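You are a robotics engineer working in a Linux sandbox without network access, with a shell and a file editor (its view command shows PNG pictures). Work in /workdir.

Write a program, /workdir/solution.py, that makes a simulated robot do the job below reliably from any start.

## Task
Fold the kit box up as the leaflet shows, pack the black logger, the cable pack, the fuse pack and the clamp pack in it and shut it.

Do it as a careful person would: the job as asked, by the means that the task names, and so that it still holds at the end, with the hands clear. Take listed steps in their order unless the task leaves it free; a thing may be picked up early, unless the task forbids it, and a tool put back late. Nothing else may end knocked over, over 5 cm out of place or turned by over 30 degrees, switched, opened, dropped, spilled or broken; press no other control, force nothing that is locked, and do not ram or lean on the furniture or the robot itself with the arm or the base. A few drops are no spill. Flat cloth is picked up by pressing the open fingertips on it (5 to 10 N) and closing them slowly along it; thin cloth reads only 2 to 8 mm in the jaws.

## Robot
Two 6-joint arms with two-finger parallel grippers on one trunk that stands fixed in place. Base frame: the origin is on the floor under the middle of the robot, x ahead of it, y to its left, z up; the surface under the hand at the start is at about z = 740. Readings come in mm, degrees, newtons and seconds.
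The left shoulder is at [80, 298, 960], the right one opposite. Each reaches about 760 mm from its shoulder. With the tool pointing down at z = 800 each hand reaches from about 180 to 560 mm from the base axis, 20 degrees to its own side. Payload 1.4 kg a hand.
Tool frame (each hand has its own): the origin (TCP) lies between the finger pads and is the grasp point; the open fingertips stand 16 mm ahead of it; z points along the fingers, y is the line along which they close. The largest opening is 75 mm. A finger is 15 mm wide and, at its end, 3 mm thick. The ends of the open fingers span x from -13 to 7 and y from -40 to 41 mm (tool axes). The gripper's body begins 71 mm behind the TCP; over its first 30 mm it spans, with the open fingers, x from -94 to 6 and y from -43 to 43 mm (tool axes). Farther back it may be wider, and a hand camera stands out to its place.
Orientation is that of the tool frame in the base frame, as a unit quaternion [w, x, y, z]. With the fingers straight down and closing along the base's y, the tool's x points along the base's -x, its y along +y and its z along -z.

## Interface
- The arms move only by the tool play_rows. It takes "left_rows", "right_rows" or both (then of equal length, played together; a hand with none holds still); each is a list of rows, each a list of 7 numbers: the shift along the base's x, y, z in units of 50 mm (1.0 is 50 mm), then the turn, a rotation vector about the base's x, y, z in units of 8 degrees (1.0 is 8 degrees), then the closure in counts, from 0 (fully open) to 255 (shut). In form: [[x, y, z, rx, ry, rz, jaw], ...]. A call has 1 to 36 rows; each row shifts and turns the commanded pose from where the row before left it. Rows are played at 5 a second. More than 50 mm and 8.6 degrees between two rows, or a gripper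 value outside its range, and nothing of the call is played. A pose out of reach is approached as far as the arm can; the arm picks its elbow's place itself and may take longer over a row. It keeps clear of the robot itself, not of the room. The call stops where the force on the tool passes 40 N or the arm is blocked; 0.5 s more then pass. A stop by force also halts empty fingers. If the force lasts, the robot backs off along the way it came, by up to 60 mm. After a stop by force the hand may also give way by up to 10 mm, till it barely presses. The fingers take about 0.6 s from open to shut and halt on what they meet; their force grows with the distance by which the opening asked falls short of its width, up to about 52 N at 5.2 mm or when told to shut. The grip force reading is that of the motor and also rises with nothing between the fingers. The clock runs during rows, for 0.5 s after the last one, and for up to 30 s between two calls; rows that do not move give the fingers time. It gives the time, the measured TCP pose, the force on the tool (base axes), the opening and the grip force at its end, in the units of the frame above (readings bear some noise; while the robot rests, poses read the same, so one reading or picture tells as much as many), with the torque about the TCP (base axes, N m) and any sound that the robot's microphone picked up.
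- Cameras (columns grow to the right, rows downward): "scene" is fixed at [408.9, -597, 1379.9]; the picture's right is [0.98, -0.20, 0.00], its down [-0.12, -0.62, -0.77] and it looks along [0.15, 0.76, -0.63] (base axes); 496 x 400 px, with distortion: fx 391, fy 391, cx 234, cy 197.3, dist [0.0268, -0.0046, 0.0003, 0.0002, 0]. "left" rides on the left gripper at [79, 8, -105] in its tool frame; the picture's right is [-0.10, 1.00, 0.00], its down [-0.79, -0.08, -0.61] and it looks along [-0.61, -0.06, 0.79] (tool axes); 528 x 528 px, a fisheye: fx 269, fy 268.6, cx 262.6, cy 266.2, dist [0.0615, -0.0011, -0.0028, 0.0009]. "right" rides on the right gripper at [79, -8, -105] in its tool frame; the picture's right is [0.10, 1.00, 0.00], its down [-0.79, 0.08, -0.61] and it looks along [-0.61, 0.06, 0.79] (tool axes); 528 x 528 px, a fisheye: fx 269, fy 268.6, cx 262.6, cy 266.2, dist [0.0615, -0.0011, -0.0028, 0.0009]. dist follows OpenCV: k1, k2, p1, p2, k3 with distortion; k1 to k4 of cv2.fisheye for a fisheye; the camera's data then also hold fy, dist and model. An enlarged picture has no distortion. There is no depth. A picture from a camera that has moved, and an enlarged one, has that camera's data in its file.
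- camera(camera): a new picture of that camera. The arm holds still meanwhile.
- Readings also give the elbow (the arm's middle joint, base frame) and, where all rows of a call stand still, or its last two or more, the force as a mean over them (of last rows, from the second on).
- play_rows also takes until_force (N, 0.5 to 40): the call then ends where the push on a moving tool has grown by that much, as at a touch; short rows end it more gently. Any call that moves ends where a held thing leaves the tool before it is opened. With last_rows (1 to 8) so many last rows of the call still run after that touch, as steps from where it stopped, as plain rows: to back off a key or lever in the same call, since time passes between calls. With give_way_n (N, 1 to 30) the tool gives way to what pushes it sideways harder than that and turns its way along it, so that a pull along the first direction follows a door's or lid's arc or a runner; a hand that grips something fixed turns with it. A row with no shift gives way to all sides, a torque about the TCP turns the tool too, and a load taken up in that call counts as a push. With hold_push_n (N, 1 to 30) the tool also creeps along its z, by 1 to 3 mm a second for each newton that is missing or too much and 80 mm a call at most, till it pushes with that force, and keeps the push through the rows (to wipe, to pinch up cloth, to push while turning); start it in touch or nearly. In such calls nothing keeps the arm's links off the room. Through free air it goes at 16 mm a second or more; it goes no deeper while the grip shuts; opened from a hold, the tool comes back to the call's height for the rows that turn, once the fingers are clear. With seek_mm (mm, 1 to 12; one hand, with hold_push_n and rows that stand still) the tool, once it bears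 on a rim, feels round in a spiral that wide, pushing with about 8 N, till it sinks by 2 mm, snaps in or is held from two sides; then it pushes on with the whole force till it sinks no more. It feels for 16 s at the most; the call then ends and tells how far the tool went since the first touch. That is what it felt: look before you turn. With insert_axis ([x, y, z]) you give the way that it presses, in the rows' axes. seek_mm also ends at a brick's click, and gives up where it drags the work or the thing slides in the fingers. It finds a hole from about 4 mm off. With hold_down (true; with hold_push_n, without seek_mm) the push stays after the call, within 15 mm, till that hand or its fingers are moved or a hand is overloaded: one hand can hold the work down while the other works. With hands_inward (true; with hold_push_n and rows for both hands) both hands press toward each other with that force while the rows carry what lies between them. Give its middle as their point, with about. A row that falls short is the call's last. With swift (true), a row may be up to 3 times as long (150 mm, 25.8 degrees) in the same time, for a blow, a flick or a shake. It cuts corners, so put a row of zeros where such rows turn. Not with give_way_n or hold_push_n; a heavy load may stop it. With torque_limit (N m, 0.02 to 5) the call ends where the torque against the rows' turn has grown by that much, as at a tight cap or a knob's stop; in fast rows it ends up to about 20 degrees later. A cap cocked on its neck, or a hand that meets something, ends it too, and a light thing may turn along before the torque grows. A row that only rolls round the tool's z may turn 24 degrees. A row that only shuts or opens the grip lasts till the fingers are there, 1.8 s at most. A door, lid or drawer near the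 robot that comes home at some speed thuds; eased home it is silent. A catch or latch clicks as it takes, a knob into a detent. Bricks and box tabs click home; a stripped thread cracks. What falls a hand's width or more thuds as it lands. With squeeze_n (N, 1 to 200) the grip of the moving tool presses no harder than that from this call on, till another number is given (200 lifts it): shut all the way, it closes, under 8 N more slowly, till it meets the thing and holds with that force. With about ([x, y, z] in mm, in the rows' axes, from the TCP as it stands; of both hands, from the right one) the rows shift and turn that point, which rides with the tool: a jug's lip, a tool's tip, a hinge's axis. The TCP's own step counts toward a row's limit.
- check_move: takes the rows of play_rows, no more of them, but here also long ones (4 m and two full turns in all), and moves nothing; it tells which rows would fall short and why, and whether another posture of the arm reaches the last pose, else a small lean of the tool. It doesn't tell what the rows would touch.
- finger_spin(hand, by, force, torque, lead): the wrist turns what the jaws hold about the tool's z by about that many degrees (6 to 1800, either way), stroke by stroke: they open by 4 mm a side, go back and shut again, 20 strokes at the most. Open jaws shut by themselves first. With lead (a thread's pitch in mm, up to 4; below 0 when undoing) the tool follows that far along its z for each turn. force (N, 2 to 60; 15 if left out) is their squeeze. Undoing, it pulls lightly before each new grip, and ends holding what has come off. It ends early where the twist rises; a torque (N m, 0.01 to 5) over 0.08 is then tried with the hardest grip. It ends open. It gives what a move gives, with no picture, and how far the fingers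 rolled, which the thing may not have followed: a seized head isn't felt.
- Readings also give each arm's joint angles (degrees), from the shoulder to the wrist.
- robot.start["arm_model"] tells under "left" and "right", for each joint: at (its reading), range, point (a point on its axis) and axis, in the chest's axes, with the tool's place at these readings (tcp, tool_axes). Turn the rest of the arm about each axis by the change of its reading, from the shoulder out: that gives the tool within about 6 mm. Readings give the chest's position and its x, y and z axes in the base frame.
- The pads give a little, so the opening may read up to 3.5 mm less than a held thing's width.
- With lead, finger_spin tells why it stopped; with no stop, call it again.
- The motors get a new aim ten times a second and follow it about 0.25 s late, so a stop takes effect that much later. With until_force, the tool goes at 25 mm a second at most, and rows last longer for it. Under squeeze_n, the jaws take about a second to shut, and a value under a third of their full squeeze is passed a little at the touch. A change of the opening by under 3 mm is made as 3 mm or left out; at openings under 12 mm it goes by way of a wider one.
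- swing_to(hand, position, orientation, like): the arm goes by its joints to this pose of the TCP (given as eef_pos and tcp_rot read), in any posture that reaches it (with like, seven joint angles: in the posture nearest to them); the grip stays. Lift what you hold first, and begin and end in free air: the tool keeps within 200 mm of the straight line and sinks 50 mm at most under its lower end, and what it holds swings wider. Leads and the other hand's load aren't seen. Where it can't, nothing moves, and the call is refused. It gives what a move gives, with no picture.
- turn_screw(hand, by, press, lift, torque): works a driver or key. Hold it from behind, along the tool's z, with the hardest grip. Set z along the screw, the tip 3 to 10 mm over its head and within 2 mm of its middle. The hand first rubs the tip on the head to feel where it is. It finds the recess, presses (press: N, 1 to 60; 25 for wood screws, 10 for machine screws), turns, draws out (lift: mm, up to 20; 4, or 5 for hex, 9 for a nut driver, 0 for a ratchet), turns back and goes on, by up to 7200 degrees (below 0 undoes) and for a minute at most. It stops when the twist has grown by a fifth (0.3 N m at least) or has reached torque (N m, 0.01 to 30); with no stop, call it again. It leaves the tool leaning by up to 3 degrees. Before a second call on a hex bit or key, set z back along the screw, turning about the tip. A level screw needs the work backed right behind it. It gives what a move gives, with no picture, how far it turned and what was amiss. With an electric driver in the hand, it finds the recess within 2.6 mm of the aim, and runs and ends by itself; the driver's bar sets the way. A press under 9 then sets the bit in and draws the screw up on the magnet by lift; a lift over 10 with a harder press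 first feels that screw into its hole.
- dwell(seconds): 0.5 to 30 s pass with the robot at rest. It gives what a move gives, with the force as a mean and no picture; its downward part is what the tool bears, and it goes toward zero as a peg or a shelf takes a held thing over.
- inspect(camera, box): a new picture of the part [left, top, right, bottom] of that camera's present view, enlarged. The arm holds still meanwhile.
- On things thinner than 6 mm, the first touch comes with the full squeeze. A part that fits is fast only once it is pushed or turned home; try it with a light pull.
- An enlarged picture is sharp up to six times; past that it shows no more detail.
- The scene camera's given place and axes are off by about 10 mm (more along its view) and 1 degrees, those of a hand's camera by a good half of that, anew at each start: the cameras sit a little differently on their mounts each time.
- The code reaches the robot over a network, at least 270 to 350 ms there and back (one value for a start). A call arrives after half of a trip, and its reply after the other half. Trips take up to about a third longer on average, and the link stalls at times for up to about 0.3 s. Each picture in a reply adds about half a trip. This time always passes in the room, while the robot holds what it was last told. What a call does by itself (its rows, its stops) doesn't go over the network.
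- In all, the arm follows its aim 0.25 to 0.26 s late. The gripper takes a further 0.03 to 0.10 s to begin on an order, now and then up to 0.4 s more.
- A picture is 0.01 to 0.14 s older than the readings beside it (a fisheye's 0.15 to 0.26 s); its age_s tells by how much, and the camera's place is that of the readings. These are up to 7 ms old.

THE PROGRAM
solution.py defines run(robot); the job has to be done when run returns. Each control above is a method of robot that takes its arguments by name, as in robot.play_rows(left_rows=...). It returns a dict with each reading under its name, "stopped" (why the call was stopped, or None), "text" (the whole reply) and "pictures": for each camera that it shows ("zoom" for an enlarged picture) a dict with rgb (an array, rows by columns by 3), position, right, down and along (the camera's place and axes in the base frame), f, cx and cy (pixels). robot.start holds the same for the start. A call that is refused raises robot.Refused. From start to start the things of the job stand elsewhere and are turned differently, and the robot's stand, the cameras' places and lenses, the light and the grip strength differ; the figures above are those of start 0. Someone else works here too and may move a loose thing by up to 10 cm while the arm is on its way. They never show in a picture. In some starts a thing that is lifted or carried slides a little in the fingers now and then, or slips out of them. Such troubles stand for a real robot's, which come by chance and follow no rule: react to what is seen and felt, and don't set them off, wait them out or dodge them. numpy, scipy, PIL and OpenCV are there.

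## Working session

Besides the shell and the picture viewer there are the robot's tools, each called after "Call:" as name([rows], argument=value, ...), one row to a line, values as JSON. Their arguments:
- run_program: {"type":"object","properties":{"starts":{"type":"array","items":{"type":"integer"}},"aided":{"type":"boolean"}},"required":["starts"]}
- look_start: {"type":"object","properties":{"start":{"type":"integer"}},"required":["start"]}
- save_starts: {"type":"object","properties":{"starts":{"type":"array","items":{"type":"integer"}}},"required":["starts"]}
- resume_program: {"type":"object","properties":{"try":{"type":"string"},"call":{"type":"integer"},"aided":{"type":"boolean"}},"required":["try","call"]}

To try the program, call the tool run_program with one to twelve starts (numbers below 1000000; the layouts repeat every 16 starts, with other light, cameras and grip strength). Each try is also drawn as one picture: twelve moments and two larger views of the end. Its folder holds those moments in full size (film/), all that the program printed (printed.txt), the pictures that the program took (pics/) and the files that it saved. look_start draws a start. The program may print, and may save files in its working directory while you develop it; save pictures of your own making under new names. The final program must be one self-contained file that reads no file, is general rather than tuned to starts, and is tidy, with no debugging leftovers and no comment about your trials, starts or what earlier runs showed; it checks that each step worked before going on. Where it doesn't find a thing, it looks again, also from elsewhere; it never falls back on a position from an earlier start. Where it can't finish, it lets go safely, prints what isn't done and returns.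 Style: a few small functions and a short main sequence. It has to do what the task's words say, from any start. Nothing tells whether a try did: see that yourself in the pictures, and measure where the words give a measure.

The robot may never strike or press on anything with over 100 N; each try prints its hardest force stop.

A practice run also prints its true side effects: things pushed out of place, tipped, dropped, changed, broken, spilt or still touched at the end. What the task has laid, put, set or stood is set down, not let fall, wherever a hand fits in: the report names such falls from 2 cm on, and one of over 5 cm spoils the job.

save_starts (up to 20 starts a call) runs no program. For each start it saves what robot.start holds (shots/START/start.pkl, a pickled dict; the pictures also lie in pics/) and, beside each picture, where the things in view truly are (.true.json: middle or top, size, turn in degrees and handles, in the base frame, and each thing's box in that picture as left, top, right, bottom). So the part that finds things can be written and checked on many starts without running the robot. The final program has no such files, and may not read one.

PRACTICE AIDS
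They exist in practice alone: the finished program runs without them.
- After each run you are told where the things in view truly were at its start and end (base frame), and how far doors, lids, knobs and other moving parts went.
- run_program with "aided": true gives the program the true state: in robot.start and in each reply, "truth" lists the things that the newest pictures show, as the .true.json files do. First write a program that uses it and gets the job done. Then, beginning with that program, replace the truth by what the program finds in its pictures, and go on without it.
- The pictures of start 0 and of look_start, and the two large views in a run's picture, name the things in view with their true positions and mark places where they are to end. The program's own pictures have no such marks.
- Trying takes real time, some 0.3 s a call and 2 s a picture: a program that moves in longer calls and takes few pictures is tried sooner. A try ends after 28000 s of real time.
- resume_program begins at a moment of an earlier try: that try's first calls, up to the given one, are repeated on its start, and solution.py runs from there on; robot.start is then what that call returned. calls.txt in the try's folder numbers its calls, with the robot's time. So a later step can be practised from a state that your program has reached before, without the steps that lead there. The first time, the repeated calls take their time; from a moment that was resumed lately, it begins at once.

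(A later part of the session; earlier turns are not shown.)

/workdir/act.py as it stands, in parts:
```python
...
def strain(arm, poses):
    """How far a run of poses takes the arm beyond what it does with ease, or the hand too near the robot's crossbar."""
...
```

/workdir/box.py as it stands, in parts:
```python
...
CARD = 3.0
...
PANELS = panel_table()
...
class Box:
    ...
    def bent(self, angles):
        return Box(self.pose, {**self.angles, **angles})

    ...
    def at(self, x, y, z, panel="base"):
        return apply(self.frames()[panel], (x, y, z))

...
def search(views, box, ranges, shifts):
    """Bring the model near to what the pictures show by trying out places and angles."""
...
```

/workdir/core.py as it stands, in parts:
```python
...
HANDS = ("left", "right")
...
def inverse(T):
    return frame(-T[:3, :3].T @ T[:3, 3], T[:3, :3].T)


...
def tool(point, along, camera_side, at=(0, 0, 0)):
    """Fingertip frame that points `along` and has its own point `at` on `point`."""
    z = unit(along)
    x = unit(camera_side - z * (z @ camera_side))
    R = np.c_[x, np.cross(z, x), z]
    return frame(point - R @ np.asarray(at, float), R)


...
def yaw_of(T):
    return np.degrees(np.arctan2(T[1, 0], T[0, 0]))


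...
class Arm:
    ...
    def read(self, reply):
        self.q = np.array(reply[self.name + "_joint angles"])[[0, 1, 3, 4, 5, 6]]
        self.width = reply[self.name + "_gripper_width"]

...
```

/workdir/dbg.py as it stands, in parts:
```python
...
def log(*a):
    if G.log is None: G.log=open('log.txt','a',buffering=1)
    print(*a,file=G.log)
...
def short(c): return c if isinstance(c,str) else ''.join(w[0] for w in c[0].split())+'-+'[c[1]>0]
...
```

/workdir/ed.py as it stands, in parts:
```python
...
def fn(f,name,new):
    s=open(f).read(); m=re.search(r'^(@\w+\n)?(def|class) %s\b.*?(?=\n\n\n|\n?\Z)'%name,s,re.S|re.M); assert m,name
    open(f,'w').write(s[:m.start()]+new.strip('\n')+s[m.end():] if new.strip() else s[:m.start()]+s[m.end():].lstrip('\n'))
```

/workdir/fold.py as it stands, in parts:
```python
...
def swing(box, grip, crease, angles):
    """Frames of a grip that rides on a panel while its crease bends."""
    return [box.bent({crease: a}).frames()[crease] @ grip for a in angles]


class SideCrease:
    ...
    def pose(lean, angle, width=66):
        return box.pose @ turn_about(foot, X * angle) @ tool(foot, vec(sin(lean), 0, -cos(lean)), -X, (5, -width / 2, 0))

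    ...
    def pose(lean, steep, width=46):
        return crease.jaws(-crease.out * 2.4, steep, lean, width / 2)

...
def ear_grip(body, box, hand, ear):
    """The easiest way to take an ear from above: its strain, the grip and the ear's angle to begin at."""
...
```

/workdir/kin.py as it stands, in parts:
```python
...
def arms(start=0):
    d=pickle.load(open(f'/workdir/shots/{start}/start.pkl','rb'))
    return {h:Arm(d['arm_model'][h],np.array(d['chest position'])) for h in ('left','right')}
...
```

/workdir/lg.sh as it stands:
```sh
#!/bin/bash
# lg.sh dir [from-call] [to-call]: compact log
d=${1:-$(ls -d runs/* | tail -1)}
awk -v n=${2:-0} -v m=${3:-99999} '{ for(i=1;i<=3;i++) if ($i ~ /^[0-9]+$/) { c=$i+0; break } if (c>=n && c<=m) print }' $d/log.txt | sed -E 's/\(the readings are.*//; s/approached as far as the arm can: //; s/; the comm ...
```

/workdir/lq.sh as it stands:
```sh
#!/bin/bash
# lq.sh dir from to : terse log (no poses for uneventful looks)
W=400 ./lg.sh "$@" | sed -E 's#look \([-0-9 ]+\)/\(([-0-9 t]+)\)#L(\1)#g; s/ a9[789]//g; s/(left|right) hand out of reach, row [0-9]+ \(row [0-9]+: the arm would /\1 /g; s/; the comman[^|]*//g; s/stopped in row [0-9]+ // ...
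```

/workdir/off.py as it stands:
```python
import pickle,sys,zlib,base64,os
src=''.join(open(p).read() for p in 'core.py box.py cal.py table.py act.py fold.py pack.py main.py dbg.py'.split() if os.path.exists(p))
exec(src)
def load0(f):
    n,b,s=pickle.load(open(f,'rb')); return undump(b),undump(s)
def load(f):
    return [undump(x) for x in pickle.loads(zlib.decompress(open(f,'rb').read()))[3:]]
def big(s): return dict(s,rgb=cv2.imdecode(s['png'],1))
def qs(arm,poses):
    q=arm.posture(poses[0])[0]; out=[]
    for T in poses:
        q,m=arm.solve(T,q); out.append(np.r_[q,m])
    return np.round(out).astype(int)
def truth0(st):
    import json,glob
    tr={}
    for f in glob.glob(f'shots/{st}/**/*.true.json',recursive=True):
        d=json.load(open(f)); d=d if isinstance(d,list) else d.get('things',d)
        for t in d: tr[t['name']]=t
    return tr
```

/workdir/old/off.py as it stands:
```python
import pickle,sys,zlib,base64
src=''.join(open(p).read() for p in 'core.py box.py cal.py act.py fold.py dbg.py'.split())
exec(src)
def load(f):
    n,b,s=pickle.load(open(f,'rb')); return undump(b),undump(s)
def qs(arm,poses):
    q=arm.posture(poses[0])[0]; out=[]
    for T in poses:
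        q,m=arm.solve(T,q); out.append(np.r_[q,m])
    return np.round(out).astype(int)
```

```bash
cd /workdir && cat > x1.py <<'E'
from off import *
for st,ck in ((9,165),(5,162),(0,None),(4,None),(8,None),(10,None),(6,None),(1,None)):
    import re
    L=open(f'runs/104_start{st}/log.txt').read()
    ck=int(re.search(r'== ears call (\d+)',L).group(1))
    body,box,table=load(f'runs/104_start{st}/ck_{ck:04d}.pkz')
    print('st',st,box.pose[:2,3],round(yaw_of(box.pose)),{short(k):round(v) for k,v in box.angles.items() if abs(v)>1})
    print('  ',os.popen(f'./lq.sh runs/104_start{st} 0 9999 | grep "^== ears"').read()[:420].strip())
    if st in (9,5,8):
      for ear in (('back ear',1),('back ear',-1)):
        hand=min(HANDS,key=lambda h: ear_grip(body,box,h,('back ear',1))[0])
        s,grip,first=ear_grip(body,box,hand,ear)
        up=box.bent({('side',ear[1]):88}); P=swing(up,grip,ear,(first,45,90,125,166))
        print('  ',hand,ear,s,first,'cam',(inverse(box.pose)@P[0])[:3,0].round(1), qs(body.arms[hand],P).tolist())
print(body.arms['left'].limits.tolist())
E
python3 x1.py
```

```text
st 9 [392.8 157.2] -4 {'s-': 83, 'fe-': 7, 'be-': -1, 's+': 84, 'fe+': -2, 'be+': -12}
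   == ears call 165 t445|169 turn_ear left be+|172 turn_ear left be-|178 L(385 165 -6) be-=88/91 be+=79/78|182 drag|190 L(381 165 -1)|197 turn_ear left fe+|200 turn_ear left fe-|206 L(380 166 -1) fe-=87/89 fe+=88/87
   left ('back ear', 1) 0 5 cam [-0.1 -1.   0. ] [[27, 57, 63, 64, 90, 110, 0], [27, 59, 60, 65, 90, 70, 0], [28, 60, 58, 66, 90, 26, 0], [28, 60, 58, 66, 90, -9, 0], [29, 59, 59, 66, 90, -50, 0]]
   left ('back ear', -1) 0 5 cam [-0.1  1.  -0. ] [[52, 34, 105, 42, 92, -35, 0], [44, 38, 99, 45, 92, -3, 0], [35, 35, 103, 43, 92, 33, 0], [30, 28, 114, 38, 91, 63, 0], [28, 19, 129, 32, 91, 102, 0]]
st 5 [390.4 168. ] -1 {'s-': 82, 'fe-': 5, 's+': 87, 'fe+': -4, 'be+': -14}
   == ears call 162 t451|166 turn_ear left be+| 172 ['(left hand): the held thing left the tool|169 turn_ear left be- TROUBLE w0/0|174 WD|180 L(408 165 -10) s-=82/77 be-=17/18 be+=78/75| 189 ["left meet the robot's body 6]|184 drag TROUBLE w0/0|191 WD|197 L(397 159 -5) be+=72/75|204 turn_ear left be+|208 turn_ear left be-|214 L(399 161 -6) s-=82/81 be-=95/89 be+=90/87|221 turn_ear left fe+|224 turn_ear left fe-|230 L(39
   left ('back ear', 1) 0 5 cam [-0.1 -1.   0. ] [[28, 56, 65, 60, 90, 113, 0], [28, 57, 63, 61, 90, 73, 0], [29, 58, 61, 62, 90, 28, 0], [29, 58, 60, 62, 90, -7, 0], [29, 58, 62, 61, 89, -47, 0]]
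   left ('back ear', -1) 0 5 cam [-0.1  1.  -0. ] [[53, 34, 104, 39, 92, -32, 0], [46, 37, 99, 41, 92, 0, 0], [37, 34, 104, 39, 91, 36, 0], [31, 28, 115, 35, 91, 66, 0], [30, 18, 130, 29, 91, 105, 0]]
st 0 [416.8 153.2] 0 {'s-': 80, 'fe-': 9, 'be-': -2, 's+': 86, 'fe+': -3, 'be+': -13}
   == ears call 164 t450|166 see black r (364 -225 y-36) q0.78 /(376 -225 y-36)|166 best_grasp black logger right c0|169 see black r (365 -224 y-37) q0.81 /(376 -225 y-36)|167 pick_up right black w39.2 jaw66 tilt12|w39.2 166 set_aside black logger right|178 see black r (360 -238 y2) q0.79 /(372 -238 y1)|179 drag|187 L(402 154 0) be+=-13/-14|195 turn_ear left be+| 202 ['(left hand): the held thing left the tool|199 turn_
st 4 [394.3 156.7] 0 {'s-': 79, 'fe-': 9, 's+': 86, 'fe+': -3, 'be+': -12}
   == ears call 209 t552|213 turn_ear left be+|217 turn_ear left be- TROUBLE w0/0|219 WD|225 L(411 164 -13) s-=79/73 fe+=-3/-1 be+=72/72|229 drag|235 L(401 159 -6)|242 turn_ear left be+|245 turn_ear left be-|251 L(404 160 -7) s-=79/79 be-=94/90 be+=90/86|255 drag|260 L(397 159 -4)|267 turn_ear left fe+|271 turn_ear left fe-|278 L(397 160 -4) fe-=89/89 fe+=89/88
st 8 [394.  140.3] -4 {'s-': 82, 'fe-': 5, 'be-': -1, 's+': 85, 'fe+': -3, 'be+': -14}
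   == ears call 161 t446|164 turn_ear left be+|167 turn_ear left be-|174 L(384 147 -6) be-=97/89 be+=85/79|178 drag|183 L(382 149 -1)|191 turn_ear left fe+|194 turn_ear left fe-|201 L(381 150 -1) fe-=87/89 fe+=88/87
   left ('back ear', 1) 0 5 cam [-0.1 -1.   0. ] [[30, 61, 57, 66, 89, 110, 0], [30, 62, 54, 67, 89, 70, 0], [30, 63, 52, 69, 89, 25, 0], [31, 63, 51, 69, 89, -9, 0], [31, 63, 53, 68, 89, -50, 0]]
   left ('back ear', -1) 0 5 cam [-0.1  1.  -0. ] [[54, 37, 100, 43, 91, -36, 0], [47, 40, 94, 46, 91, -3, 0], [38, 37, 99, 44, 91, 33, 0], [33, 31, 110, 39, 91, 63, 0], [32, 21, 126, 33, 90, 103, 0]]
st 10 [389. 162.] -1 {'s-': 80, 'fe-': 6, 's+': 87, 'fe+': -3, 'be+': -14}
   == ears call 172 t460|175 turn_ear left be+|178 turn_ear left be-|184 L(395 163 -3) be-=91/89 be+=83/81|192 turn_ear left fe+|196 turn_ear left fe-|202 L(394 163 -3) fe-=87/89 fe+=87/87
st 6 [382.  163.8] -2 {'s-': 83, 'fe-': 3, 's+': 86, 'fe+': -3, 'be+': -14}
   == ears call 173 t484|177 turn_ear left be+|180 turn_ear left be-|186 L(383 171 -3) be-=91/90 be+=84/81|194 turn_ear left fe+|197 turn_ear left fe-|203 L(382 171 -3) fe-=87/89 fe+=88/87
st 1 [396.   75.3] -3 {'s-': 82, 'fe-': 2, 'be-': -1, 's+': 87, 'fe+': -4, 'be+': -15}
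   == ears call 168 t460|172 turn_ear right be+|176 turn_ear right be-|182 L(383 77 -3) be-=95/90 be+=86/88|189 turn_ear left fe+|192 turn_ear left fe-|198 L(382 78 -3) fe-=87/90 fe+=91/88
[[-145.5, 170.5], [-85.5, 115.5], [4.5, 172.5], [-85.5, 85.5], [4.5, 175.5], [-115.5, 115.5]]
```

```bash
cd /workdir && python3 - <<'E'
from ed import *
fn('fold.py','ear_grip','''
def ear_grip(body, box, hand, ear):
    """The easiest way to take an ear from above: its strain, the grip and the ear's angle to begin at.

    Where the fingers' broad side faces the crease they take it farther out, so as not to wedge."""
    s, out = ear[1], PANELS[ear][1]
    upright = box.bent({("side", s): 88})
    options = [(tool(X * s * 128 + out * reach + Z * CARD / 2, -X * s, out * way), max(a, box.angles[ear]))
               for a in (5, 20, 35) for way, reach in ((-1, 121), (1, 128))]
    return min(((strain(body.arms[hand], swing(upright, grip, ear, (first, 90, 125, 162))), grip, first)
                for grip, first in options), key=lambda option: option[0])
''')
E
mkdir -p old/v108 && cp core.py box.py cal.py table.py act.py fold.py pack.py main.py old/v108/ && python3 mk.py shut && python3 x1.py | grep -v '==' | head -8 && echo BUILT
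```

```text
st 9 [392.8 157.2] -4 {'s-': 83, 'fe-': 7, 'be-': -1, 's+': 84, 'fe+': -2, 'be+': -12}
   left ('back ear', 1) 0 5 cam [-0.1 -1.   0. ] [[28, 58, 61, 65, 90, 111, 0], [28, 58, 62, 65, 90, 71, 0], [28, 58, 62, 64, 90, 26, 0], [28, 58, 62, 64, 90, -9, 0], [28, 58, 62, 65, 90, -50, 0]]
   left ('back ear', -1) 0 5 cam [-0.1  1.  -0. ] [[52, 34, 105, 42, 92, -35, 0], [44, 38, 99, 45, 92, -3, 0], [35, 35, 103, 43, 92, 33, 0], [30, 28, 114, 38, 91, 63, 0], [28, 19, 129, 32, 91, 102, 0]]
st 5 [390.4 168. ] -1 {'s-': 82, 'fe-': 5, 's+': 87, 'fe+': -4, 'be+': -14}
   left ('back ear', 1) 0 5 cam [-0.1 -1.   0. ] [[29, 57, 64, 60, 90, 113, 0], [29, 56, 64, 60, 90, 73, 0], [29, 56, 64, 60, 90, 28, 0], [29, 56, 64, 60, 90, -7, 0], [29, 56, 64, 60, 90, -48, 0]]
   left ('back ear', -1) 0 5 cam [-0.1  1.  -0. ] [[53, 34, 104, 39, 92, -32, 0], [46, 37, 99, 41, 92, 0, 0], [37, 34, 104, 39, 91, 36, 0], [31, 28, 115, 35, 91, 66, 0], [30, 18, 130, 29, 91, 105, 0]]
st 0 [416.8 153.2] 0 {'s-': 80, 'fe-': 9, 'be-': -2, 's+': 86, 'fe+': -3, 'be+': -13}
st 4 [394.3 156.7] 0 {'s-': 79, 'fe-': 9, 's+': 86, 'fe+': -3, 'be+': -12}
BUILT
```

Call:
run_program(starts=[29,30,31,23,25,28,16,20,21,24,18,27], aided=true)

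```text
start 29: the program ran to its end; ended at 1337 s after 465 calls; force stops 0; side effects: none; picture: runs/108_start29/film.png
truly, at the start (base frame, mm): kit box middle [443.0, 120.0, 741.0], turned -173.0 degrees; black logger middle [343.0, -296.0, 749.0], turned 59.0 degrees; kit box inside top [443.0, 119.0, 743.0], turned -173.0 degrees; cable pack middle [537.0, -328.0, 749.0], turned 2.0 degrees; fuse pack middle [352.0, 429.0, 748.0], turned 20.0 degrees; clamp pack middle [482.0, 400.0, 749.0], turned -171.0 degrees; kit box right back ear middle [341.0, -3.0, 741.0], turned to 0.0 degrees (shut 90.0, open 0.0); kit box right lid wing middle [364.0, -111.0, 741.0], turned to 0.0 degrees (shut 90.0, open 0.0); kit box right front ear middle [315.0, 218.0, 741.0], turned to -0.0 degrees (shut 90.0, open 0.0); kit box right side middle [328.0, 107.0, 741.0], turned to 0.0 degrees (shut 90.0, open 0.0); kit box wall top middle [427.0, 258.0, 741.0], turned to -0.0 degrees (shut 90.0, open 0.0); kit box front wall middle [430.0, 231.0, 741.0], turned to -0.0 degrees (shut 90.0, open 0.0); kit box inner wall middle [423.0, 286.0, 741.0], turned to -0.0 degrees (shut 90.0, open 0.0); kit box back wall middle [456.0, 10.0, 741.0], turned to -0.0 degrees (shut 90.0, open 0.0); kit box lid middle [468.0, -96.0, 741.0], turned to 0.0 degrees (shut 90.0, open 0.0); kit box left front ear middle [545.0, 245.0, 741.0], turned to -0.0 degrees (shut 90.0, open 0.0)
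truly, at the end (base frame, mm): kit box middle [393.0, 23.0, 741.0], turned -171.0 degrees; kit box inside top [393.0, 21.0, 743.0], turned -171.0 degrees; kit box wall top middle [379.0, 105.0, 791.0], turned to 88.1 degrees (shut 90.0, open 0.0); kit box right front ear middle [318.0, 95.0, 766.0], turned to 89.6 degrees (shut 90.0, open 0.0); kit box front wall middle [379.0, 108.0, 766.0], turned to 89.4 degrees (shut 90.0, open 0.0); kit box inner wall middle [380.0, 101.0, 767.0], turned to 91.0 degrees (shut 90.0, open 0.0); kit box lid flap middle [381.0, 97.0, 768.0], turned to 86.4 degrees (shut 90.0, open 0.0); kit box right back ear middle [343.0, -70.0, 766.0], turned to 89.4 degrees (shut 90.0, open 0.0); kit box back wall middle [407.0, -64.0, 766.0], turned to 87.5 degrees (shut 90.0, open 0.0); folded blue t-shirt middle [457.0, -536.0, 769.0], turned -89.0 degrees; folded blue t-shirt middle [474.0, -531.0, 749.0], turned -91.0 degrees; kit box lid middle [394.0, 16.0, 789.0], turned to 93.4 degrees (shut 90.0, open 0.0); kit box right side middle [302.0, 8.0, 766.0], turned to 89.8 degrees (shut 90.0, open 0.0); kit box right lid wing middle [309.0, 5.0, 770.0], turned to 92.9 degrees (shut 90.0, open 0.0); kit box left lid wing middle [478.0, 33.0, 770.0], turned to 95.0 degrees (shut 90.0, open 0.0); kit box left side middle [483.0, 38.0, 766.0], turned to 89.5 degrees (shut 90.0, open 0.0)
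truly, parts that move: kit box right back ear turns from 90 (shut) to 0 (open) degrees: 0 at the start, -8 to 165.5 on the way, 89.4 at the end; kit box right lid wing turns from 90 (shut) to 0 (open) degrees: 0 at the start, -2.6 to 155.5 on the way, 92.9 at the end; kit box right front ear turns from 90 (shut) to 0 (open) degrees: -0 at the start, -8 to 165.9 on the way, 89.6 at the end; kit box right side turns from 90 (shut) to 0 (open) degrees: 0 at the start, -0.1 to 140.4 on the way, 89.8 at the end; kit box wall top turns from 90 (shut) to 0 (open) degrees: -0 at the start, -0 to 97.6 on the way, 88.1 at the end; kit box front wall turns from 90 (shut) to 0 (open) degrees: -0 at the start, -1.2 to 90.5 on the way, 89.4 at the end; kit box inner wall turns from 90 (shut) to 0 (open) degrees: -0 at the start, -0 to 109.6 on the way, 91 at the end; kit box back wall turns from 90 (shut) to 0 (open) degrees: -0 at the start, -1.8 to 90.5 on the way, 87.5 at the end
DONE shut 465

start 30: the program ran to its end; ended at 1313 s after 468 calls; force stops 0; side effects: none; picture: runs/108_start30/film.png
truly, at the start (base frame, mm): kit box middle [500.0, 137.0, 741.0], turned 176.0 degrees; black logger middle [329.0, -218.0, 749.0], turned 121.0 degrees; kit box inside top [500.0, 135.0, 743.0], turned 176.0 degrees; cable pack middle [552.0, -273.0, 749.0], turned 14.0 degrees; fuse pack middle [358.0, 442.0, 748.0], turned 47.0 degrees; clamp pack middle [552.0, 472.0, 749.0], turned -34.0 degrees; kit box right back ear middle [378.0, 34.0, 741.0], turned to 0.0 degrees (shut 90.0, open 0.0); kit box right lid wing middle [381.0, -76.0, 741.0], turned to 0.0 degrees (shut 90.0, open 0.0); kit box right front ear middle [391.0, 256.0, 741.0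], turned to -0.0 degrees (shut 90.0, open 0.0); kit box right side middle [384.0, 144.0, 741.0], turned to 0.0 degrees (shut 90.0, open 0.0); kit box lid middle [487.0, -80.0, 741.0], turned to 0.0 degrees (shut 90.0, open 0.0); kit box back wall middle [493.0, 26.0, 741.0], turned to -0.0 degrees (shut 90.0, open 0.0); kit box front wall middle [507.0, 248.0, 741.0], turned to -0.0 degrees (shut 90.0, open 0.0); kit box wall top middle [509.0, 276.0, 741.0], turned to -0.0 degrees (shut 90.0, open 0.0); kit box inner wall middle [510.0, 303.0, 741.0], turned to 0.0 degrees (shut 90.0, open 0.0); kit box lid flap middle [481.0, -181.0, 741.0], turned to 0.0 degrees (shut 90.0, open 0.0)
truly, at the end (base frame, mm): kit box middle [389.0, 33.0, 741.0], turned -171.0 degrees; kit box inside top [390.0, 31.0, 743.0], turned -171.0 degrees; kit box wall top middle [376.0, 116.0, 791.0], turned to 87.9 degrees (shut 90.0, open 0.0); kit box front wall middle [376.0, 119.0, 766.0], turned to 89.4 degrees (shut 90.0, open 0.0); kit box inner wall middle [377.0, 112.0, 767.0], turned to 91.3 degrees (shut 90.0, open 0.0); kit box lid flap middle [378.0, 107.0, 770.0], turned to 86.9 degrees (shut 90.0, open 0.0); folded blue t-shirt middle [457.0, -486.0, 769.0], turned -89.0 degrees; folded blue t-shirt middle [474.0, -481.0, 749.0], turned -91.0 degrees; kit box right back ear middle [339.0, -59.0, 766.0], turned to 89.4 degrees (shut 90.0, open 0.0); kit box back wall middle [403.0, -54.0, 766.0], turned to 87.4 degrees (shut 90.0, open 0.0); kit box lid middle [390.0, 26.0, 790.0], turned to 92.8 degrees (shut 90.0, open 0.0); kit box right lid wing middle [305.0, 16.0, 771.0], turned to 93.7 degrees (shut 90.0, open 0.0); kit box right side middle [299.0, 19.0, 766.0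], turned to 90.1 degrees (shut 90.0, open 0.0); kit box left lid wing middle [475.0, 42.0, 771.0], turned to 93.9 degrees (shut 90.0, open 0.0); kit box left side middle [480.0, 47.0, 766.0], turned to 89.6 degrees (shut 90.0, open 0.0)
truly, parts that move: kit box right back ear turns from 90 (shut) to 0 (open) degrees: 0 at the start, -8.9 to 165.8 on the way, 89.4 at the end; kit box right lid wing turns from 90 (shut) to 0 (open) degrees: 0 at the start, -2 to 157.9 on the way, 93.7 at the end; kit box right front ear turns from 90 (shut) to 0 (open) degrees: -0 at the start, -9.2 to 165.3 on the way, 89.6 at the end; kit box right side turns from 90 (shut) to 0 (open) degrees: 0 at the start, 0 to 140.8 on the way, 90.1 at the end; kit box lid turns from 90 (shut) to 0 (open) degrees: 0 at the start, -0.9 to 92.8 on the way, 92.8 at the end; kit box back wall turns from 90 (shut) to 0 (open) degrees: -0 at the start, -1.9 to 90.5 on the way, 87.4 at the end; kit box front wall turns from 90 (shut) to 0 (open) degrees: -0 at the start, -0 to 90.6 on the way, 89.4 at the end; kit box wall top turns from 90 (shut) to 0 (open) degrees: -0 at the start, -0 to 98.3 on the way, 87.9 at the end
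DONE shut 468

start 31: the program ran to its end; ended at 1664 s after 616 calls; force stops 0; side effects: none; picture: runs/108_start31/film.png
truly, at the start (base frame, mm): kit box middle [444.0, 173.0, 741.0], turned 159.0 degrees; black logger middle [351.0, -225.0, 749.0], turned 169.0 degrees; kit box inside top [444.0, 171.0, 743.0], turned 159.0 degrees; cable pack middle [567.0, -149.0, 749.0], turned -143.0 degrees; fuse pack middle [365.0, 394.0, 748.0], turned -101.0 degrees; clamp pack middle [549.0, 433.0, 749.0], turned -110.0 degrees; kit box right lid wing middle [267.0, 4.0, 741.0], turned to 0.0 degrees (shut 90.0, open 0.0); kit box lid middle [367.0, -31.0, 741.0], turned to 0.0 degrees (shut 90.0, open 0.0); kit box lid flap middle [331.0, -125.0, 741.0], turned to 0.0 degrees (shut 90.0, open 0.0); kit box right back ear middle [296.0, 110.0, 741.0], turned to 0.0 degrees (shut 90.0, open 0.0); kit box back wall middle [405.0, 69.0, 741.0], turned to -0.0 degrees (shut 90.0, open 0.0); kit box right side middle [336.0, 214.0, 741.0], turned to 0.0 degrees (shut 90.0, open 0.0); kit box right front ear middle [375.0, 319.0, 741.0], turned to -0.0 degrees (shut 90.0, open 0.0); kit box left lid wing middle [465.0, -71.0, 741.0], turned to 0.0 degrees (shut 90.0, open 0.0); kit box front wall middle [484.0, 277.0, 741.0], turned to -0.0 degrees (shut 90.0, open 0.0); kit box left back ear middle [513.0, 28.0, 741.0], turned to 0.0 degrees (shut 90.0, open 0.0)
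truly, at the end (base frame, mm): kit box middle [375.0, 29.0, 741.0], turned -171.0 degrees; kit box inside top [375.0, 27.0, 743.0], turned -171.0 degrees; kit box wall top middle [362.0, 111.0, 791.0], turned to 85.6 degrees (shut 90.0, open 0.0); kit box front wall middle [362.0, 115.0, 766.0], turned to 89.4 degrees (shut 90.0, open 0.0); kit box right front ear middle [301.0, 102.0, 766.0], turned to 89.6 degrees (shut 90.0, open 0.0); kit box inner wall middle [363.0, 108.0, 767.0], turned to 93.6 degrees (shut 90.0, open 0.0); kit box lid flap middle [364.0, 103.0, 765.0], turned to 85.4 degrees (shut 90.0, open 0.0); folded blue t-shirt middle [457.0, -486.0, 769.0], turned -89.0 degrees; folded blue t-shirt middle [474.0, -481.0, 749.0], turned -91.0 degrees; kit box right back ear middle [324.0, -63.0, 766.0], turned to 89.4 degrees (shut 90.0, open 0.0); kit box back wall middle [388.0, -58.0, 766.0], turned to 87.6 degrees (shut 90.0, open 0.0); kit box lid middle [376.0, 22.0, 788.0], turned to 94.3 degrees (shut 90.0, open 0.0); kit box right side middle [284.0, 15.0, 766.0], turned to 89.7 degrees (shut 90.0, open 0.0); kit box right lid wing middle [291.0, 11.0, 769.0], turned to 93.0 degrees (shut 90.0, open 0.0); kit box left lid wing middle [460.0, 37.0, 769.0], turned to 94.7 degrees (shut 90.0, open 0.0); kit box left side middle [466.0, 43.0, 766.0], turned to 89.6 degrees (shut 90.0, open 0.0)
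truly, parts that move: kit box right lid wing turns from 90 (shut) to 0 (open) degrees: 0 at the start, -1.8 to 155.8 on the way, 93 at the end; kit box lid turns from 90 (shut) to 0 (open) degrees: 0 at the start, -0.7 to 94.3 on the way, 94.3 at the end; kit box lid flap turns from 90 (shut) to 0 (open) degrees: 0 at the start, -15.3 to 137.6 on the way, 85.4 at the end; kit box right back ear turns from 90 (shut) to 0 (open) degrees: 0 at the start, -5.4 to 165.9 on the way, 89.4 at the end; kit box back wall turns from 90 (shut) to 0 (open) degrees: -0 at the start, -3.5 to 90.5 on the way, 87.6 at the end; kit box right side turns from 90 (shut) to 0 (open) degrees: 0 at the start, 0 to 138.7 on the way, 89.7 at the end; kit box right front ear turns from 90 (shut) to 0 (open) degrees: -0 at the start, -5.1 to 165.9 on the way, 89.6 at the end; kit box left lid wing turns from 90 (shut) to 0 (open) degrees: 0 at the start, -1.2 to 159.2 on the way, 94.7 at the end
DONE shut 616

start 23: the program ran to its end; ended at 1591 s after 599 calls; force stops 0; side effects: none; picture: runs/108_start23/film.png
truly, at the start (base frame, mm): kit box middle [420.0, 97.0, 741.0], turned 148.0 degrees; black logger middle [368.0, -262.0, 749.0], turned -9.0 degrees; kit box inside top [419.0, 96.0, 743.0], turned 148.0 degrees; cable pack middle [264.0, -296.0, 749.0], turned -1.0 degrees; fuse pack middle [284.0, 385.0, 748.0], turned -162.0 degrees; clamp pack middle [298.0, 290.0, 749.0], turned 3.0 degrees; kit box lid middle [305.0, -87.0, 741.0], turned to 0.0 degrees (shut 90.0, open 0.0); kit box left lid wing middle [393.0, -146.0, 741.0], turned to 0.0 degrees (shut 90.0, open 0.0); kit box back wall middle [361.0, 3.0, 741.0], turned to -0.0 degrees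 (shut 90.0, open 0.0); kit box lid flap middle [251.0, -174.0, 741.0], turned to 0.0 degrees (shut 90.0, open 0.0); kit box right side middle [321.0, 158.0, 741.0], turned to 0.0 degrees (shut 90.0, open 0.0); kit box right front ear middle [380.0, 254.0, 741.0], turned to -0.0 degrees (shut 90.0, open 0.0); kit box right lid wing middle [213.0, -34.0, 741.0], turned to 0.0 degrees (shut 90.0, open 0.0); kit box left back ear middle [460.0, -58.0, 741.0], turned to 0.0 degrees (shut 90.0, open 0.0); kit box right back ear middle [263.0, 64.0, 741.0], turned to 0.0 degrees (shut 90.0, open 0.0); kit box front wall middle [478.0, 192.0, 741.0], turned to -0.0 degrees (shut 90.0, open 0.0)
truly, at the end (base frame, mm): kit box middle [383.0, 52.0, 741.0], turned -168.0 degrees; kit box inside top [383.0, 51.0, 743.0], turned -168.0 degrees; kit box wall top middle [365.0, 134.0, 791.0], turned to 88.5 degrees (shut 90.0, open 0.0); kit box front wall middle [364.0, 137.0, 766.0], turned to 89.4 degrees (shut 90.0, open 0.0); kit box inner wall middle [366.0, 130.0, 767.0], turned to 90.7 degrees (shut 90.0, open 0.0); kit box lid flap middle [367.0, 126.0, 764.0], turned to 85.0 degrees (shut 90.0, open 0.0); kit box right back ear middle [339.0, -43.0, 766.0], turned to 89.5 degrees (shut 90.0, open 0.0); folded blue t-shirt middle [407.0, -536.0, 769.0], turned -89.0 degrees; folded blue t-shirt middle [424.0, -531.0, 749.0], turned -91.0 degrees; kit box back wall middle [402.0, -33.0, 766.0], turned to 87.6 degrees (shut 90.0, open 0.0); kit box lid middle [384.0, 45.0, 787.0], turned to 94.7 degrees (shut 90.0, open 0.0); kit box right side middle [294.0, 33.0, 766.0], turned to 90.7 degrees (shut 90.0, open 0.0); kit box right lid wing middle [300.0, 29.0, 768.0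], turned to 94.6 degrees (shut 90.0, open 0.0); kit box left side middle [472.0, 72.0, 766.0], turned to 89.7 degrees (shut 90.0, open 0.0); kit box left lid wing middle [468.0, 66.0, 768.0], turned to 92.5 degrees (shut 90.0, open 0.0)
truly, parts that move: kit box lid turns from 90 (shut) to 0 (open) degrees: 0 at the start, -0.7 to 94.8 on the way, 94.7 at the end; kit box left lid wing turns from 90 (shut) to 0 (open) degrees: 0 at the start, -2 to 155.3 on the way, 92.5 at the end; kit box back wall turns from 90 (shut) to 0 (open) degrees: -0 at the start, -2 to 90.5 on the way, 87.6 at the end; kit box lid flap turns from 90 (shut) to 0 (open) degrees: 0 at the start, -13.9 to 137.7 on the way, 85 at the end; kit box right side turns from 90 (shut) to 0 (open) degrees: 0 at the start, -0.1 to 141.4 on the way, 90.7 at the end; kit box right front ear turns from 90 (shut) to 0 (open) degrees: -0 at the start, -10.4 to 165 on the way, 89.6 at the end; kit box right lid wing turns from 90 (shut) to 0 (open) degrees: 0 at the start, -1.8 to 158.7 on the way, 94.6 at the end; kit box left back ear turns from 90 (shut) to 0 (open) degrees: 0 at the start, -25.7 to 160.7 on the way, 89.4 at the end
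DONE shut 599

start 25: the program ran to its end; ended at 1586 s after 563 calls; force stops 0; side effects: none; picture: runs/108_start25/film.png
truly, at the start (base frame, mm): kit box middle [353.0, 188.0, 741.0], turned 173.0 degrees; black logger middle [377.0, -212.0, 749.0], turned -164.0 degrees; kit box inside top [352.0, 186.0, 743.0], turned 173.0 degrees; cable pack middle [495.0, -160.0, 749.0], turned 111.0 degrees; fuse pack middle [430.0, 445.0, 748.0], turned -4.0 degrees; clamp pack middle [474.0, 512.0, 749.0], turned -1.0 degrees; kit box right lid wing middle [221.0, -19.0, 741.0], turned to 0.0 degrees (shut 90.0, open 0.0); kit box lid middle [327.0, -28.0, 741.0], turned to 0.0 degrees (shut 90.0, open 0.0); kit box right back ear middle [224.0, 91.0, 741.0], turned to 0.0 degrees (shut 90.0, open 0.0); kit box back wall middle [339.0, 77.0, 741.0], turned to -0.0 degrees (shut 90.0, open 0.0); kit box front wall middle [366.0, 298.0, 741.0], turned to -0.0 degrees (shut 90.0, open 0.0); kit box right front ear middle [251.0, 313.0, 741.0], turned to -0.0 degrees (shut 90.0, open 0.0); kit box wall top middle [369.0, 326.0, 741.0], turned to -0.0 degrees (shut 90.0, open 0.0); kit box inner wall middle [372.0, 353.0, 741.0], turned to -0.0 degrees (shut 90.0, open 0.0); kit box lid flap middle [315.0, -129.0, 741.0], turned to 0.0 degrees (shut 90.0, open 0.0); kit box right side middle [237.0, 201.0, 741.0], turned to 0.0 degrees (shut 90.0, open 0.0)
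truly, at the end (base frame, mm): kit box middle [379.0, 35.0, 741.0], turned -169.0 degrees; kit box inside top [379.0, 33.0, 743.0], turned -169.0 degrees; folded blue t-shirt middle [407.0, -436.0, 769.0], turned -89.0 degrees; folded blue t-shirt middle [424.0, -431.0, 749.0], turned -91.0 degrees; kit box wall top middle [363.0, 117.0, 791.0], turned to 87.5 degrees (shut 90.0, open 0.0); kit box front wall middle [363.0, 120.0, 766.0], turned to 89.4 degrees (shut 90.0, open 0.0); kit box inner wall middle [364.0, 113.0, 767.0], turned to 91.7 degrees (shut 90.0, open 0.0); kit box lid flap middle [365.0, 109.0, 764.0], turned to 85.2 degrees (shut 90.0, open 0.0); kit box right back ear middle [331.0, -59.0, 766.0], turned to 89.4 degrees (shut 90.0, open 0.0); kit box back wall middle [395.0, -51.0, 766.0], turned to 87.8 degrees (shut 90.0, open 0.0); kit box lid middle [380.0, 28.0, 787.0], turned to 94.5 degrees (shut 90.0, open 0.0); kit box right side middle [289.0, 18.0, 766.0], turned to 89.6 degrees (shut 90.0, open 0.0); kit box right lid wing middle [295.0, 14.0, 768.0], turned to 92.0 degrees (shut 90.0, open 0.0); kit box left side middle [469.0, 52.0, 766.0], turned to 89.6 degrees (shut 90.0, open 0.0); kit box left lid wing middle [464.0, 46.0, 768.0], turned to 92.3 degrees (shut 90.0, open 0.0)
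truly, parts that move: kit box right lid wing turns from 90 (shut) to 0 (open) degrees: 0 at the start, -2 to 154.4 on the way, 92 at the end; kit box lid turns from 90 (shut) to 0 (open) degrees: 0 at the start, -1.3 to 97.5 on the way, 94.5 at the end; kit box right back ear turns from 90 (shut) to 0 (open) degrees: 0 at the start, -5.8 to 166.2 on the way, 89.4 at the end; kit box back wall turns from 90 (shut) to 0 (open) degrees: -0 at the start, -5.1 to 90.5 on the way, 87.8 at the end; kit box front wall turns from 90 (shut) to 0 (open) degrees: -0 at the start, -0.3 to 90.6 on the way, 89.4 at the end; kit box right front ear turns from 90 (shut) to 0 (open) degrees: -0 at the start, -5.5 to 165.7 on the way, 89.6 at the end; kit box wall top turns from 90 (shut) to 0 (open) degrees: -0 at the start, -0 to 98.3 on the way, 87.5 at the end; kit box inner wall turns from 90 (shut) to 0 (open) degrees: -0 at the start, -0 to 109.8 on the way, 91.7 at the end
DONE shut 563

start 28: the program ran to its end; ended at 1326 s after 477 calls; force stops 0; side effects: none; picture: runs/108_start28/film.png
truly, at the start (base frame, mm): kit box middle [343.0, 138.0, 741.0], turned -171.0 degrees; black logger middle [287.0, -247.0, 749.0], turned 137.0 degrees; kit box inside top [344.0, 136.0, 743.0], turned -171.0 degrees; cable pack middle [540.0, -244.0, 749.0], turned -158.0 degrees; fuse pack middle [481.0, 389.0, 748.0], turned -91.0 degrees; clamp pack middle [361.0, 420.0, 749.0], turned 62.0 degrees; kit box right lid wing middle [275.0, -97.0, 741.0], turned to 0.0 degrees (shut 90.0, open 0.0); kit box right back ear middle [247.0, 10.0, 741.0], turned to 0.0 degrees (shut 90.0, open 0.0); kit box lid middle [379.0, -76.0, 741.0], turned to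 0.0 degrees (shut 90.0, open 0.0); kit box right front ear middle [211.0, 230.0, 741.0], turned to -0.0 degrees (shut 90.0, open 0.0); kit box front wall middle [325.0, 248.0, 741.0], turned to -0.0 degrees (shut 90.0, open 0.0); kit box right side middle [229.0, 119.0, 741.0], turned to 0.0 degrees (shut 90.0, open 0.0); kit box back wall middle [361.0, 28.0, 741.0], turned to -0.0 degrees (shut 90.0, open 0.0); kit box wall top middle [321.0, 275.0, 741.0], turned to -0.0 degrees (shut 90.0, open 0.0); kit box inner wall middle [316.0, 302.0, 741.0], turned to 0.0 degrees (shut 90.0, open 0.0); kit box lid flap middle [395.0, -177.0, 741.0], turned to 0.0 degrees (shut 90.0, open 0.0)
truly, at the end (base frame, mm): kit box middle [381.0, 41.0, 741.0], turned -169.0 degrees; kit box inside top [381.0, 40.0, 743.0], turned -169.0 degrees; kit box wall top middle [366.0, 124.0, 791.0], turned to 88.0 degrees (shut 90.0, open 0.0); folded blue t-shirt middle [407.0, -486.0, 769.0], turned -89.0 degrees; kit box right front ear middle [305.0, 112.0, 766.0], turned to 89.6 degrees (shut 90.0, open 0.0); kit box front wall middle [365.0, 127.0, 766.0], turned to 89.4 degrees (shut 90.0, open 0.0); folded blue t-shirt middle [424.0, -481.0, 749.0], turned -91.0 degrees; kit box inner wall middle [366.0, 120.0, 767.0], turned to 91.2 degrees (shut 90.0, open 0.0); kit box lid flap middle [367.0, 115.0, 765.0], turned to 85.3 degrees (shut 90.0, open 0.0); kit box right back ear middle [333.0, -52.0, 766.0], turned to 89.4 degrees (shut 90.0, open 0.0); kit box back wall middle [397.0, -45.0, 766.0], turned to 87.6 degrees (shut 90.0, open 0.0); kit box lid middle [382.0, 35.0, 788.0], turned to 94.5 degrees (shut 90.0, open 0.0); kit box right side middle [291.0, 25.0, 766.0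], turned to 89.9 degrees (shut 90.0, open 0.0); kit box right lid wing middle [298.0, 21.0, 769.0], turned to 93.5 degrees (shut 90.0, open 0.0); kit box left side middle [471.0, 58.0, 766.0], turned to 89.6 degrees (shut 90.0, open 0.0); kit box left lid wing middle [467.0, 53.0, 768.0], turned to 92.5 degrees (shut 90.0, open 0.0)
truly, parts that move: kit box right lid wing turns from 90 (shut) to 0 (open) degrees: 0 at the start, -1.5 to 156.7 on the way, 93.5 at the end; kit box right back ear turns from 90 (shut) to 0 (open) degrees: 0 at the start, -5.1 to 162.6 on the way, 89.4 at the end; kit box lid turns from 90 (shut) to 0 (open) degrees: 0 at the start, -0.7 to 94.5 on the way, 94.5 at the end; kit box right front ear turns from 90 (shut) to 0 (open) degrees: -0 at the start, -4.9 to 165.5 on the way, 89.6 at the end; kit box front wall turns from 90 (shut) to 0 (open) degrees: -0 at the start, -1.9 to 90.5 on the way, 89.4 at the end; kit box right side turns from 90 (shut) to 0 (open) degrees: 0 at the start, -0.1 to 138.7 on the way, 89.9 at the end; kit box back wall turns from 90 (shut) to 0 (open) degrees: -0 at the start, -2.1 to 90.5 on the way, 87.6 at the end; kit box wall top turns from 90 (shut) to 0 (open) degrees: -0 at the start, -0 to 97.5 on the way, 88 at the end
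DONE shut 477

start 16: the program ran to its end; ended at 1483 s after 534 calls; force stops 0; side effects: none; picture: runs/108_start16/film.png
truly, at the start (base frame, mm): kit box middle [524.0, 170.0, 741.0], turned -173.0 degrees; black logger middle [376.0, -225.0, 749.0], turned -36.0 degrees; kit box inside top [524.0, 168.0, 743.0], turned -173.0 degrees; cable pack middle [595.0, -217.0, 749.0], turned 20.0 degrees; fuse pack middle [368.0, 373.0, 748.0], turned 26.0 degrees; clamp pack middle [637.0, 454.0, 749.0], turned 5.0 degrees; kit box right front ear middle [395.0, 268.0, 741.0], turned to -0.0 degrees (shut 90.0, open 0.0); kit box right lid wing middle [444.0, -61.0, 741.0], turned to 0.0 degrees (shut 90.0, open 0.0); kit box right back ear middle [421.0, 47.0, 741.0], turned to 0.0 degrees (shut 90.0, open 0.0); kit box right side middle [408.0, 156.0, 741.0], turned to 0.0 degrees (shut 90.0, open 0.0); kit box front wall middle [511.0, 280.0, 741.0], turned to -0.0 degrees (shut 90.0, open 0.0); kit box wall top middle [508.0, 308.0, 741.0], turned to -0.0 degrees (shut 90.0, open 0.0); kit box inner wall middle [504.0, 335.0, 741.0], turned to -0.0 degrees (shut 90.0, open 0.0); kit box lid middle [549.0, -46.0, 741.0], turned to 0.0 degrees (shut 90.0, open 0.0); kit box back wall middle [536.0, 59.0, 741.0], turned to -0.0 degrees (shut 90.0, open 0.0); kit box lid flap middle [560.0, -147.0, 741.0], turned to 0.0 degrees (shut 90.0, open 0.0)
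truly, at the end (base frame, mm): kit box middle [390.0, 29.0, 741.0], turned -171.0 degrees; kit box inside top [390.0, 28.0, 743.0], turned -171.0 degrees; kit box wall top middle [377.0, 112.0, 791.0], turned to 87.7 degrees (shut 90.0, open 0.0); kit box front wall middle [377.0, 115.0, 766.0], turned to 89.4 degrees (shut 90.0, open 0.0); kit box inner wall middle [378.0, 108.0, 767.0], turned to 91.5 degrees (shut 90.0, open 0.0); kit box lid flap middle [379.0, 104.0, 766.0], turned to 85.8 degrees (shut 90.0, open 0.0); kit box right back ear middle [340.0, -63.0, 766.0], turned to 89.5 degrees (shut 90.0, open 0.0); folded blue t-shirt middle [507.0, -486.0, 769.0], turned -89.0 degrees; kit box back wall middle [403.0, -57.0, 766.0], turned to 87.5 degrees (shut 90.0, open 0.0); folded blue t-shirt middle [524.0, -481.0, 749.0], turned -91.0 degrees; kit box lid middle [391.0, 22.0, 788.0], turned to 93.9 degrees (shut 90.0, open 0.0); kit box right side middle [300.0, 15.0, 766.0], turned to 90.4 degrees (shut 90.0, open 0.0); kit box right lid wing middle [306.0, 12.0, 769.0], turned to 94.3 degrees (shut 90.0, open 0.0); kit box left lid wing middle [475.0, 38.0, 769.0], turned to 95.0 degrees (shut 90.0, open 0.0); kit box left side middle [481.0, 43.0, 766.0], turned to 89.6 degrees (shut 90.0, open 0.0)
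truly, parts that move: kit box right front ear turns from 90 (shut) to 0 (open) degrees: -0 at the start, -1.8 to 165.4 on the way, 89.6 at the end; kit box right lid wing turns from 90 (shut) to 0 (open) degrees: 0 at the start, -1.7 to 157.7 on the way, 94.3 at the end; kit box right back ear turns from 90 (shut) to 0 (open) degrees: 0 at the start, -2.3 to 164.9 on the way, 89.5 at the end; kit box right side turns from 90 (shut) to 0 (open) degrees: 0 at the start, -0.1 to 136.4 on the way, 90.4 at the end; kit box front wall turns from 90 (shut) to 0 (open) degrees: -0 at the start, -0.3 to 90.6 on the way, 89.4 at the end; kit box wall top turns from 90 (shut) to 0 (open) degrees: -0 at the start, -0 to 98 on the way, 87.7 at the end; kit box inner wall turns from 90 (shut) to 0 (open) degrees: -0 at the start, -0 to 109.3 on the way, 91.5 at the end; kit box lid turns from 90 (shut) to 0 (open) degrees: 0 at the start, -0.8 to 93.9 on the way, 93.9 at the end
DONE shut 534

start 20: the program ran to its end; ended at 1597 s after 570 calls; force stops 0; side effects: none; picture: runs/108_start20/film.png
truly, at the start (base frame, mm): kit box middle [344.0, 240.0, 741.0], turned -164.0 degrees; black logger middle [242.0, -141.0, 749.0], turned -90.0 degrees; kit box inside top [345.0, 239.0, 743.0], turned -164.0 degrees; cable pack middle [452.0, -201.0, 749.0], turned -13.0 degrees; fuse pack middle [381.0, 515.0, 748.0], turned -39.0 degrees; clamp pack middle [204.0, 436.0, 749.0], turned 12.0 degrees; kit box right lid wing middle [302.0, -1.0, 741.0], turned to 0.0 degrees (shut 90.0, open 0.0); kit box right back ear middle [263.0, 102.0, 741.0], turned to 0.0 degrees (shut 90.0, open 0.0); kit box lid middle [404.0, 31.0, 741.0], turned to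 0.0 degrees (shut 90.0, open 0.0); kit box back wall middle [375.0, 133.0, 741.0], turned to -0.0 degrees (shut 90.0, open 0.0); kit box lid flap middle [431.0, -66.0, 741.0], turned to 0.0 degrees (shut 90.0, open 0.0); kit box right front ear middle [202.0, 317.0, 741.0], turned to -0.0 degrees (shut 90.0, open 0.0); kit box front wall middle [314.0, 348.0, 741.0], turned to -0.0 degrees (shut 90.0, open 0.0); kit box wall top middle [306.0, 374.0, 741.0], turned to -0.0 degrees (shut 90.0, open 0.0); kit box right side middle [233.0, 209.0, 741.0], turned to 0.0 degrees (shut 90.0, open 0.0); kit box inner wall middle [299.0, 401.0, 741.0], turned to -0.0 degrees (shut 90.0, open 0.0)
truly, at the end (base frame, mm): kit box middle [384.0, 27.0, 741.0], turned -172.0 degrees; kit box inside top [384.0, 26.0, 743.0], turned -172.0 degrees; folded blue t-shirt middle [357.0, -437.0, 769.0], turned -89.0 degrees; folded blue t-shirt middle [374.0, -432.0, 749.0], turned -91.0 degrees; kit box wall top middle [372.0, 110.0, 791.0], turned to 86.2 degrees (shut 90.0, open 0.0); kit box front wall middle [372.0, 113.0, 766.0], turned to 89.4 degrees (shut 90.0, open 0.0); kit box inner wall middle [373.0, 106.0, 767.0], turned to 92.9 degrees (shut 90.0, open 0.0); kit box lid flap middle [373.0, 102.0, 766.0], turned to 85.7 degrees (shut 90.0, open 0.0); kit box right back ear middle [332.0, -64.0, 766.0], turned to 89.4 degrees (shut 90.0, open 0.0); kit box back wall middle [396.0, -60.0, 766.0], turned to 87.5 degrees (shut 90.0, open 0.0); kit box lid middle [385.0, 20.0, 788.0], turned to 94.0 degrees (shut 90.0, open 0.0); kit box right side middle [293.0, 15.0, 766.0], turned to 89.7 degrees (shut 90.0, open 0.0); kit box right lid wing middle [299.0, 11.0, 769.0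], turned to 92.1 degrees (shut 90.0, open 0.0); kit box left lid wing middle [469.0, 35.0, 769.0], turned to 94.1 degrees (shut 90.0, open 0.0); kit box left side middle [475.0, 40.0, 766.0], turned to 89.6 degrees (shut 90.0, open 0.0)
truly, parts that move: kit box right lid wing turns from 90 (shut) to 0 (open) degrees: 0 at the start, -2.5 to 154.5 on the way, 92.1 at the end; kit box right back ear turns from 90 (shut) to 0 (open) degrees: 0 at the start, -5.4 to 164.7 on the way, 89.4 at the end; kit box lid turns from 90 (shut) to 0 (open) degrees: 0 at the start, -0.7 to 94 on the way, 94 at the end; kit box back wall turns from 90 (shut) to 0 (open) degrees: -0 at the start, -0.4 to 90.5 on the way, 87.5 at the end; kit box lid flap turns from 90 (shut) to 0 (open) degrees: 0 at the start, -14 to 138.3 on the way, 85.7 at the end; kit box right front ear turns from 90 (shut) to 0 (open) degrees: -0 at the start, -5 to 165.1 on the way, 89.6 at the end; kit box front wall turns from 90 (shut) to 0 (open) degrees: -0 at the start, -0.7 to 90.6 on the way, 89.4 at the end; kit box wall top turns from 90 (shut) to 0 (open) degrees: -0 at the start, -0 to 97.8 on the way, 86.2 at the end
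DONE shut 570

start 21: the program ran to its end; ended at 1429 s after 530 calls; force stops 0; side effects: none; picture: runs/108_start21/film.png
truly, at the start (base frame, mm): kit box middle [400.0, 219.0, 741.0], turned -159.0 degrees; black logger middle [360.0, -154.0, 749.0], turned -137.0 degrees; kit box inside top [401.0, 218.0, 743.0], turned -159.0 degrees; cable pack middle [561.0, -184.0, 749.0], turned 24.0 degrees; fuse pack middle [475.0, 432.0, 748.0], turned -168.0 degrees; clamp pack middle [317.0, 485.0, 749.0], turned 112.0 degrees; kit box inner wall middle [341.0, 375.0, 741.0], turned to -0.0 degrees (shut 90.0, open 0.0); kit box wall top middle [350.0, 349.0, 741.0], turned to -0.0 degrees (shut 90.0, open 0.0); kit box front wall middle [360.0, 323.0, 741.0], turned to -0.0 degrees (shut 90.0, open 0.0); kit box right back ear middle [331.0, 74.0, 741.0], turned to 0.0 degrees (shut 90.0, open 0.0); kit box right front ear middle [252.0, 283.0, 741.0], turned to -0.0 degrees (shut 90.0, open 0.0); kit box right lid wing middle [380.0, -25.0, 741.0], turned to 0.0 degrees (shut 90.0, open 0.0); kit box right side middle [292.0, 178.0, 741.0], turned to 0.0 degrees (shut 90.0, open 0.0); kit box left front ear middle [468.0, 366.0, 741.0], turned to -0.0 degrees (shut 90.0, open 0.0); kit box back wall middle [440.0, 115.0, 741.0], turned to -0.0 degrees (shut 90.0, open 0.0); kit box lid middle [478.0, 16.0, 741.0], turned to 0.0 degrees (shut 90.0, open 0.0)
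truly, at the end (base frame, mm): kit box middle [380.0, 19.0, 741.0], turned -172.0 degrees; kit box inside top [380.0, 17.0, 743.0], turned -172.0 degrees; kit box wall top middle [369.0, 102.0, 791.0], turned to 86.0 degrees (shut 90.0, open 0.0); folded blue t-shirt middle [457.0, -436.0, 769.0], turned -89.0 degrees; kit box front wall middle [368.0, 105.0, 766.0], turned to 89.4 degrees (shut 90.0, open 0.0); kit box right front ear middle [307.0, 93.0, 766.0], turned to 89.6 degrees (shut 90.0, open 0.0); kit box inner wall middle [369.0, 98.0, 767.0], turned to 93.2 degrees (shut 90.0, open 0.0); kit box lid flap middle [370.0, 93.0, 765.0], turned to 85.3 degrees (shut 90.0, open 0.0); folded blue t-shirt middle [474.0, -431.0, 749.0], turned -91.0 degrees; kit box right back ear middle [327.0, -73.0, 766.0], turned to 89.4 degrees (shut 90.0, open 0.0); kit box back wall middle [392.0, -68.0, 766.0], turned to 87.6 degrees (shut 90.0, open 0.0); kit box lid middle [381.0, 12.0, 788.0], turned to 94.4 degrees (shut 90.0, open 0.0); kit box right side middle [289.0, 6.0, 766.0], turned to 89.7 degrees (shut 90.0, open 0.0); kit box right lid wing middle [296.0, 3.0, 769.0], turned to 94.5 degrees (shut 90.0, open 0.0); kit box left side middle [471.0, 31.0, 766.0], turned to 89.6 degrees (shut 90.0, open 0.0); kit box left lid wing middle [465.0, 26.0, 769.0], turned to 94.1 degrees (shut 90.0, open 0.0)
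truly, parts that move: kit box inner wall turns from 90 (shut) to 0 (open) degrees: -0 at the start, -0 to 109.6 on the way, 93.2 at the end; kit box wall top turns from 90 (shut) to 0 (open) degrees: -0 at the start, -0 to 97.7 on the way, 86 at the end; kit box front wall turns from 90 (shut) to 0 (open) degrees: -0 at the start, -0.3 to 90.5 on the way, 89.4 at the end; kit box right back ear turns from 90 (shut) to 0 (open) degrees: 0 at the start, -7.1 to 162.1 on the way, 89.4 at the end; kit box right front ear turns from 90 (shut) to 0 (open) degrees: -0 at the start, -7 to 165.5 on the way, 89.6 at the end; kit box right lid wing turns from 90 (shut) to 0 (open) degrees: 0 at the start, -2.3 to 158 on the way, 94.5 at the end; kit box right side turns from 90 (shut) to 0 (open) degrees: 0 at the start, -0.1 to 140.1 on the way, 89.7 at the end; kit box left front ear turns from 90 (shut) to 0 (open) degrees: -0 at the start, -25.2 to 162.7 on the way, 89.6 at the end
DONE shut 530

start 24: the program ran to its end; ended at 1314 s after 476 calls; force stops 0; side effects: none; picture: runs/108_start24/film.png
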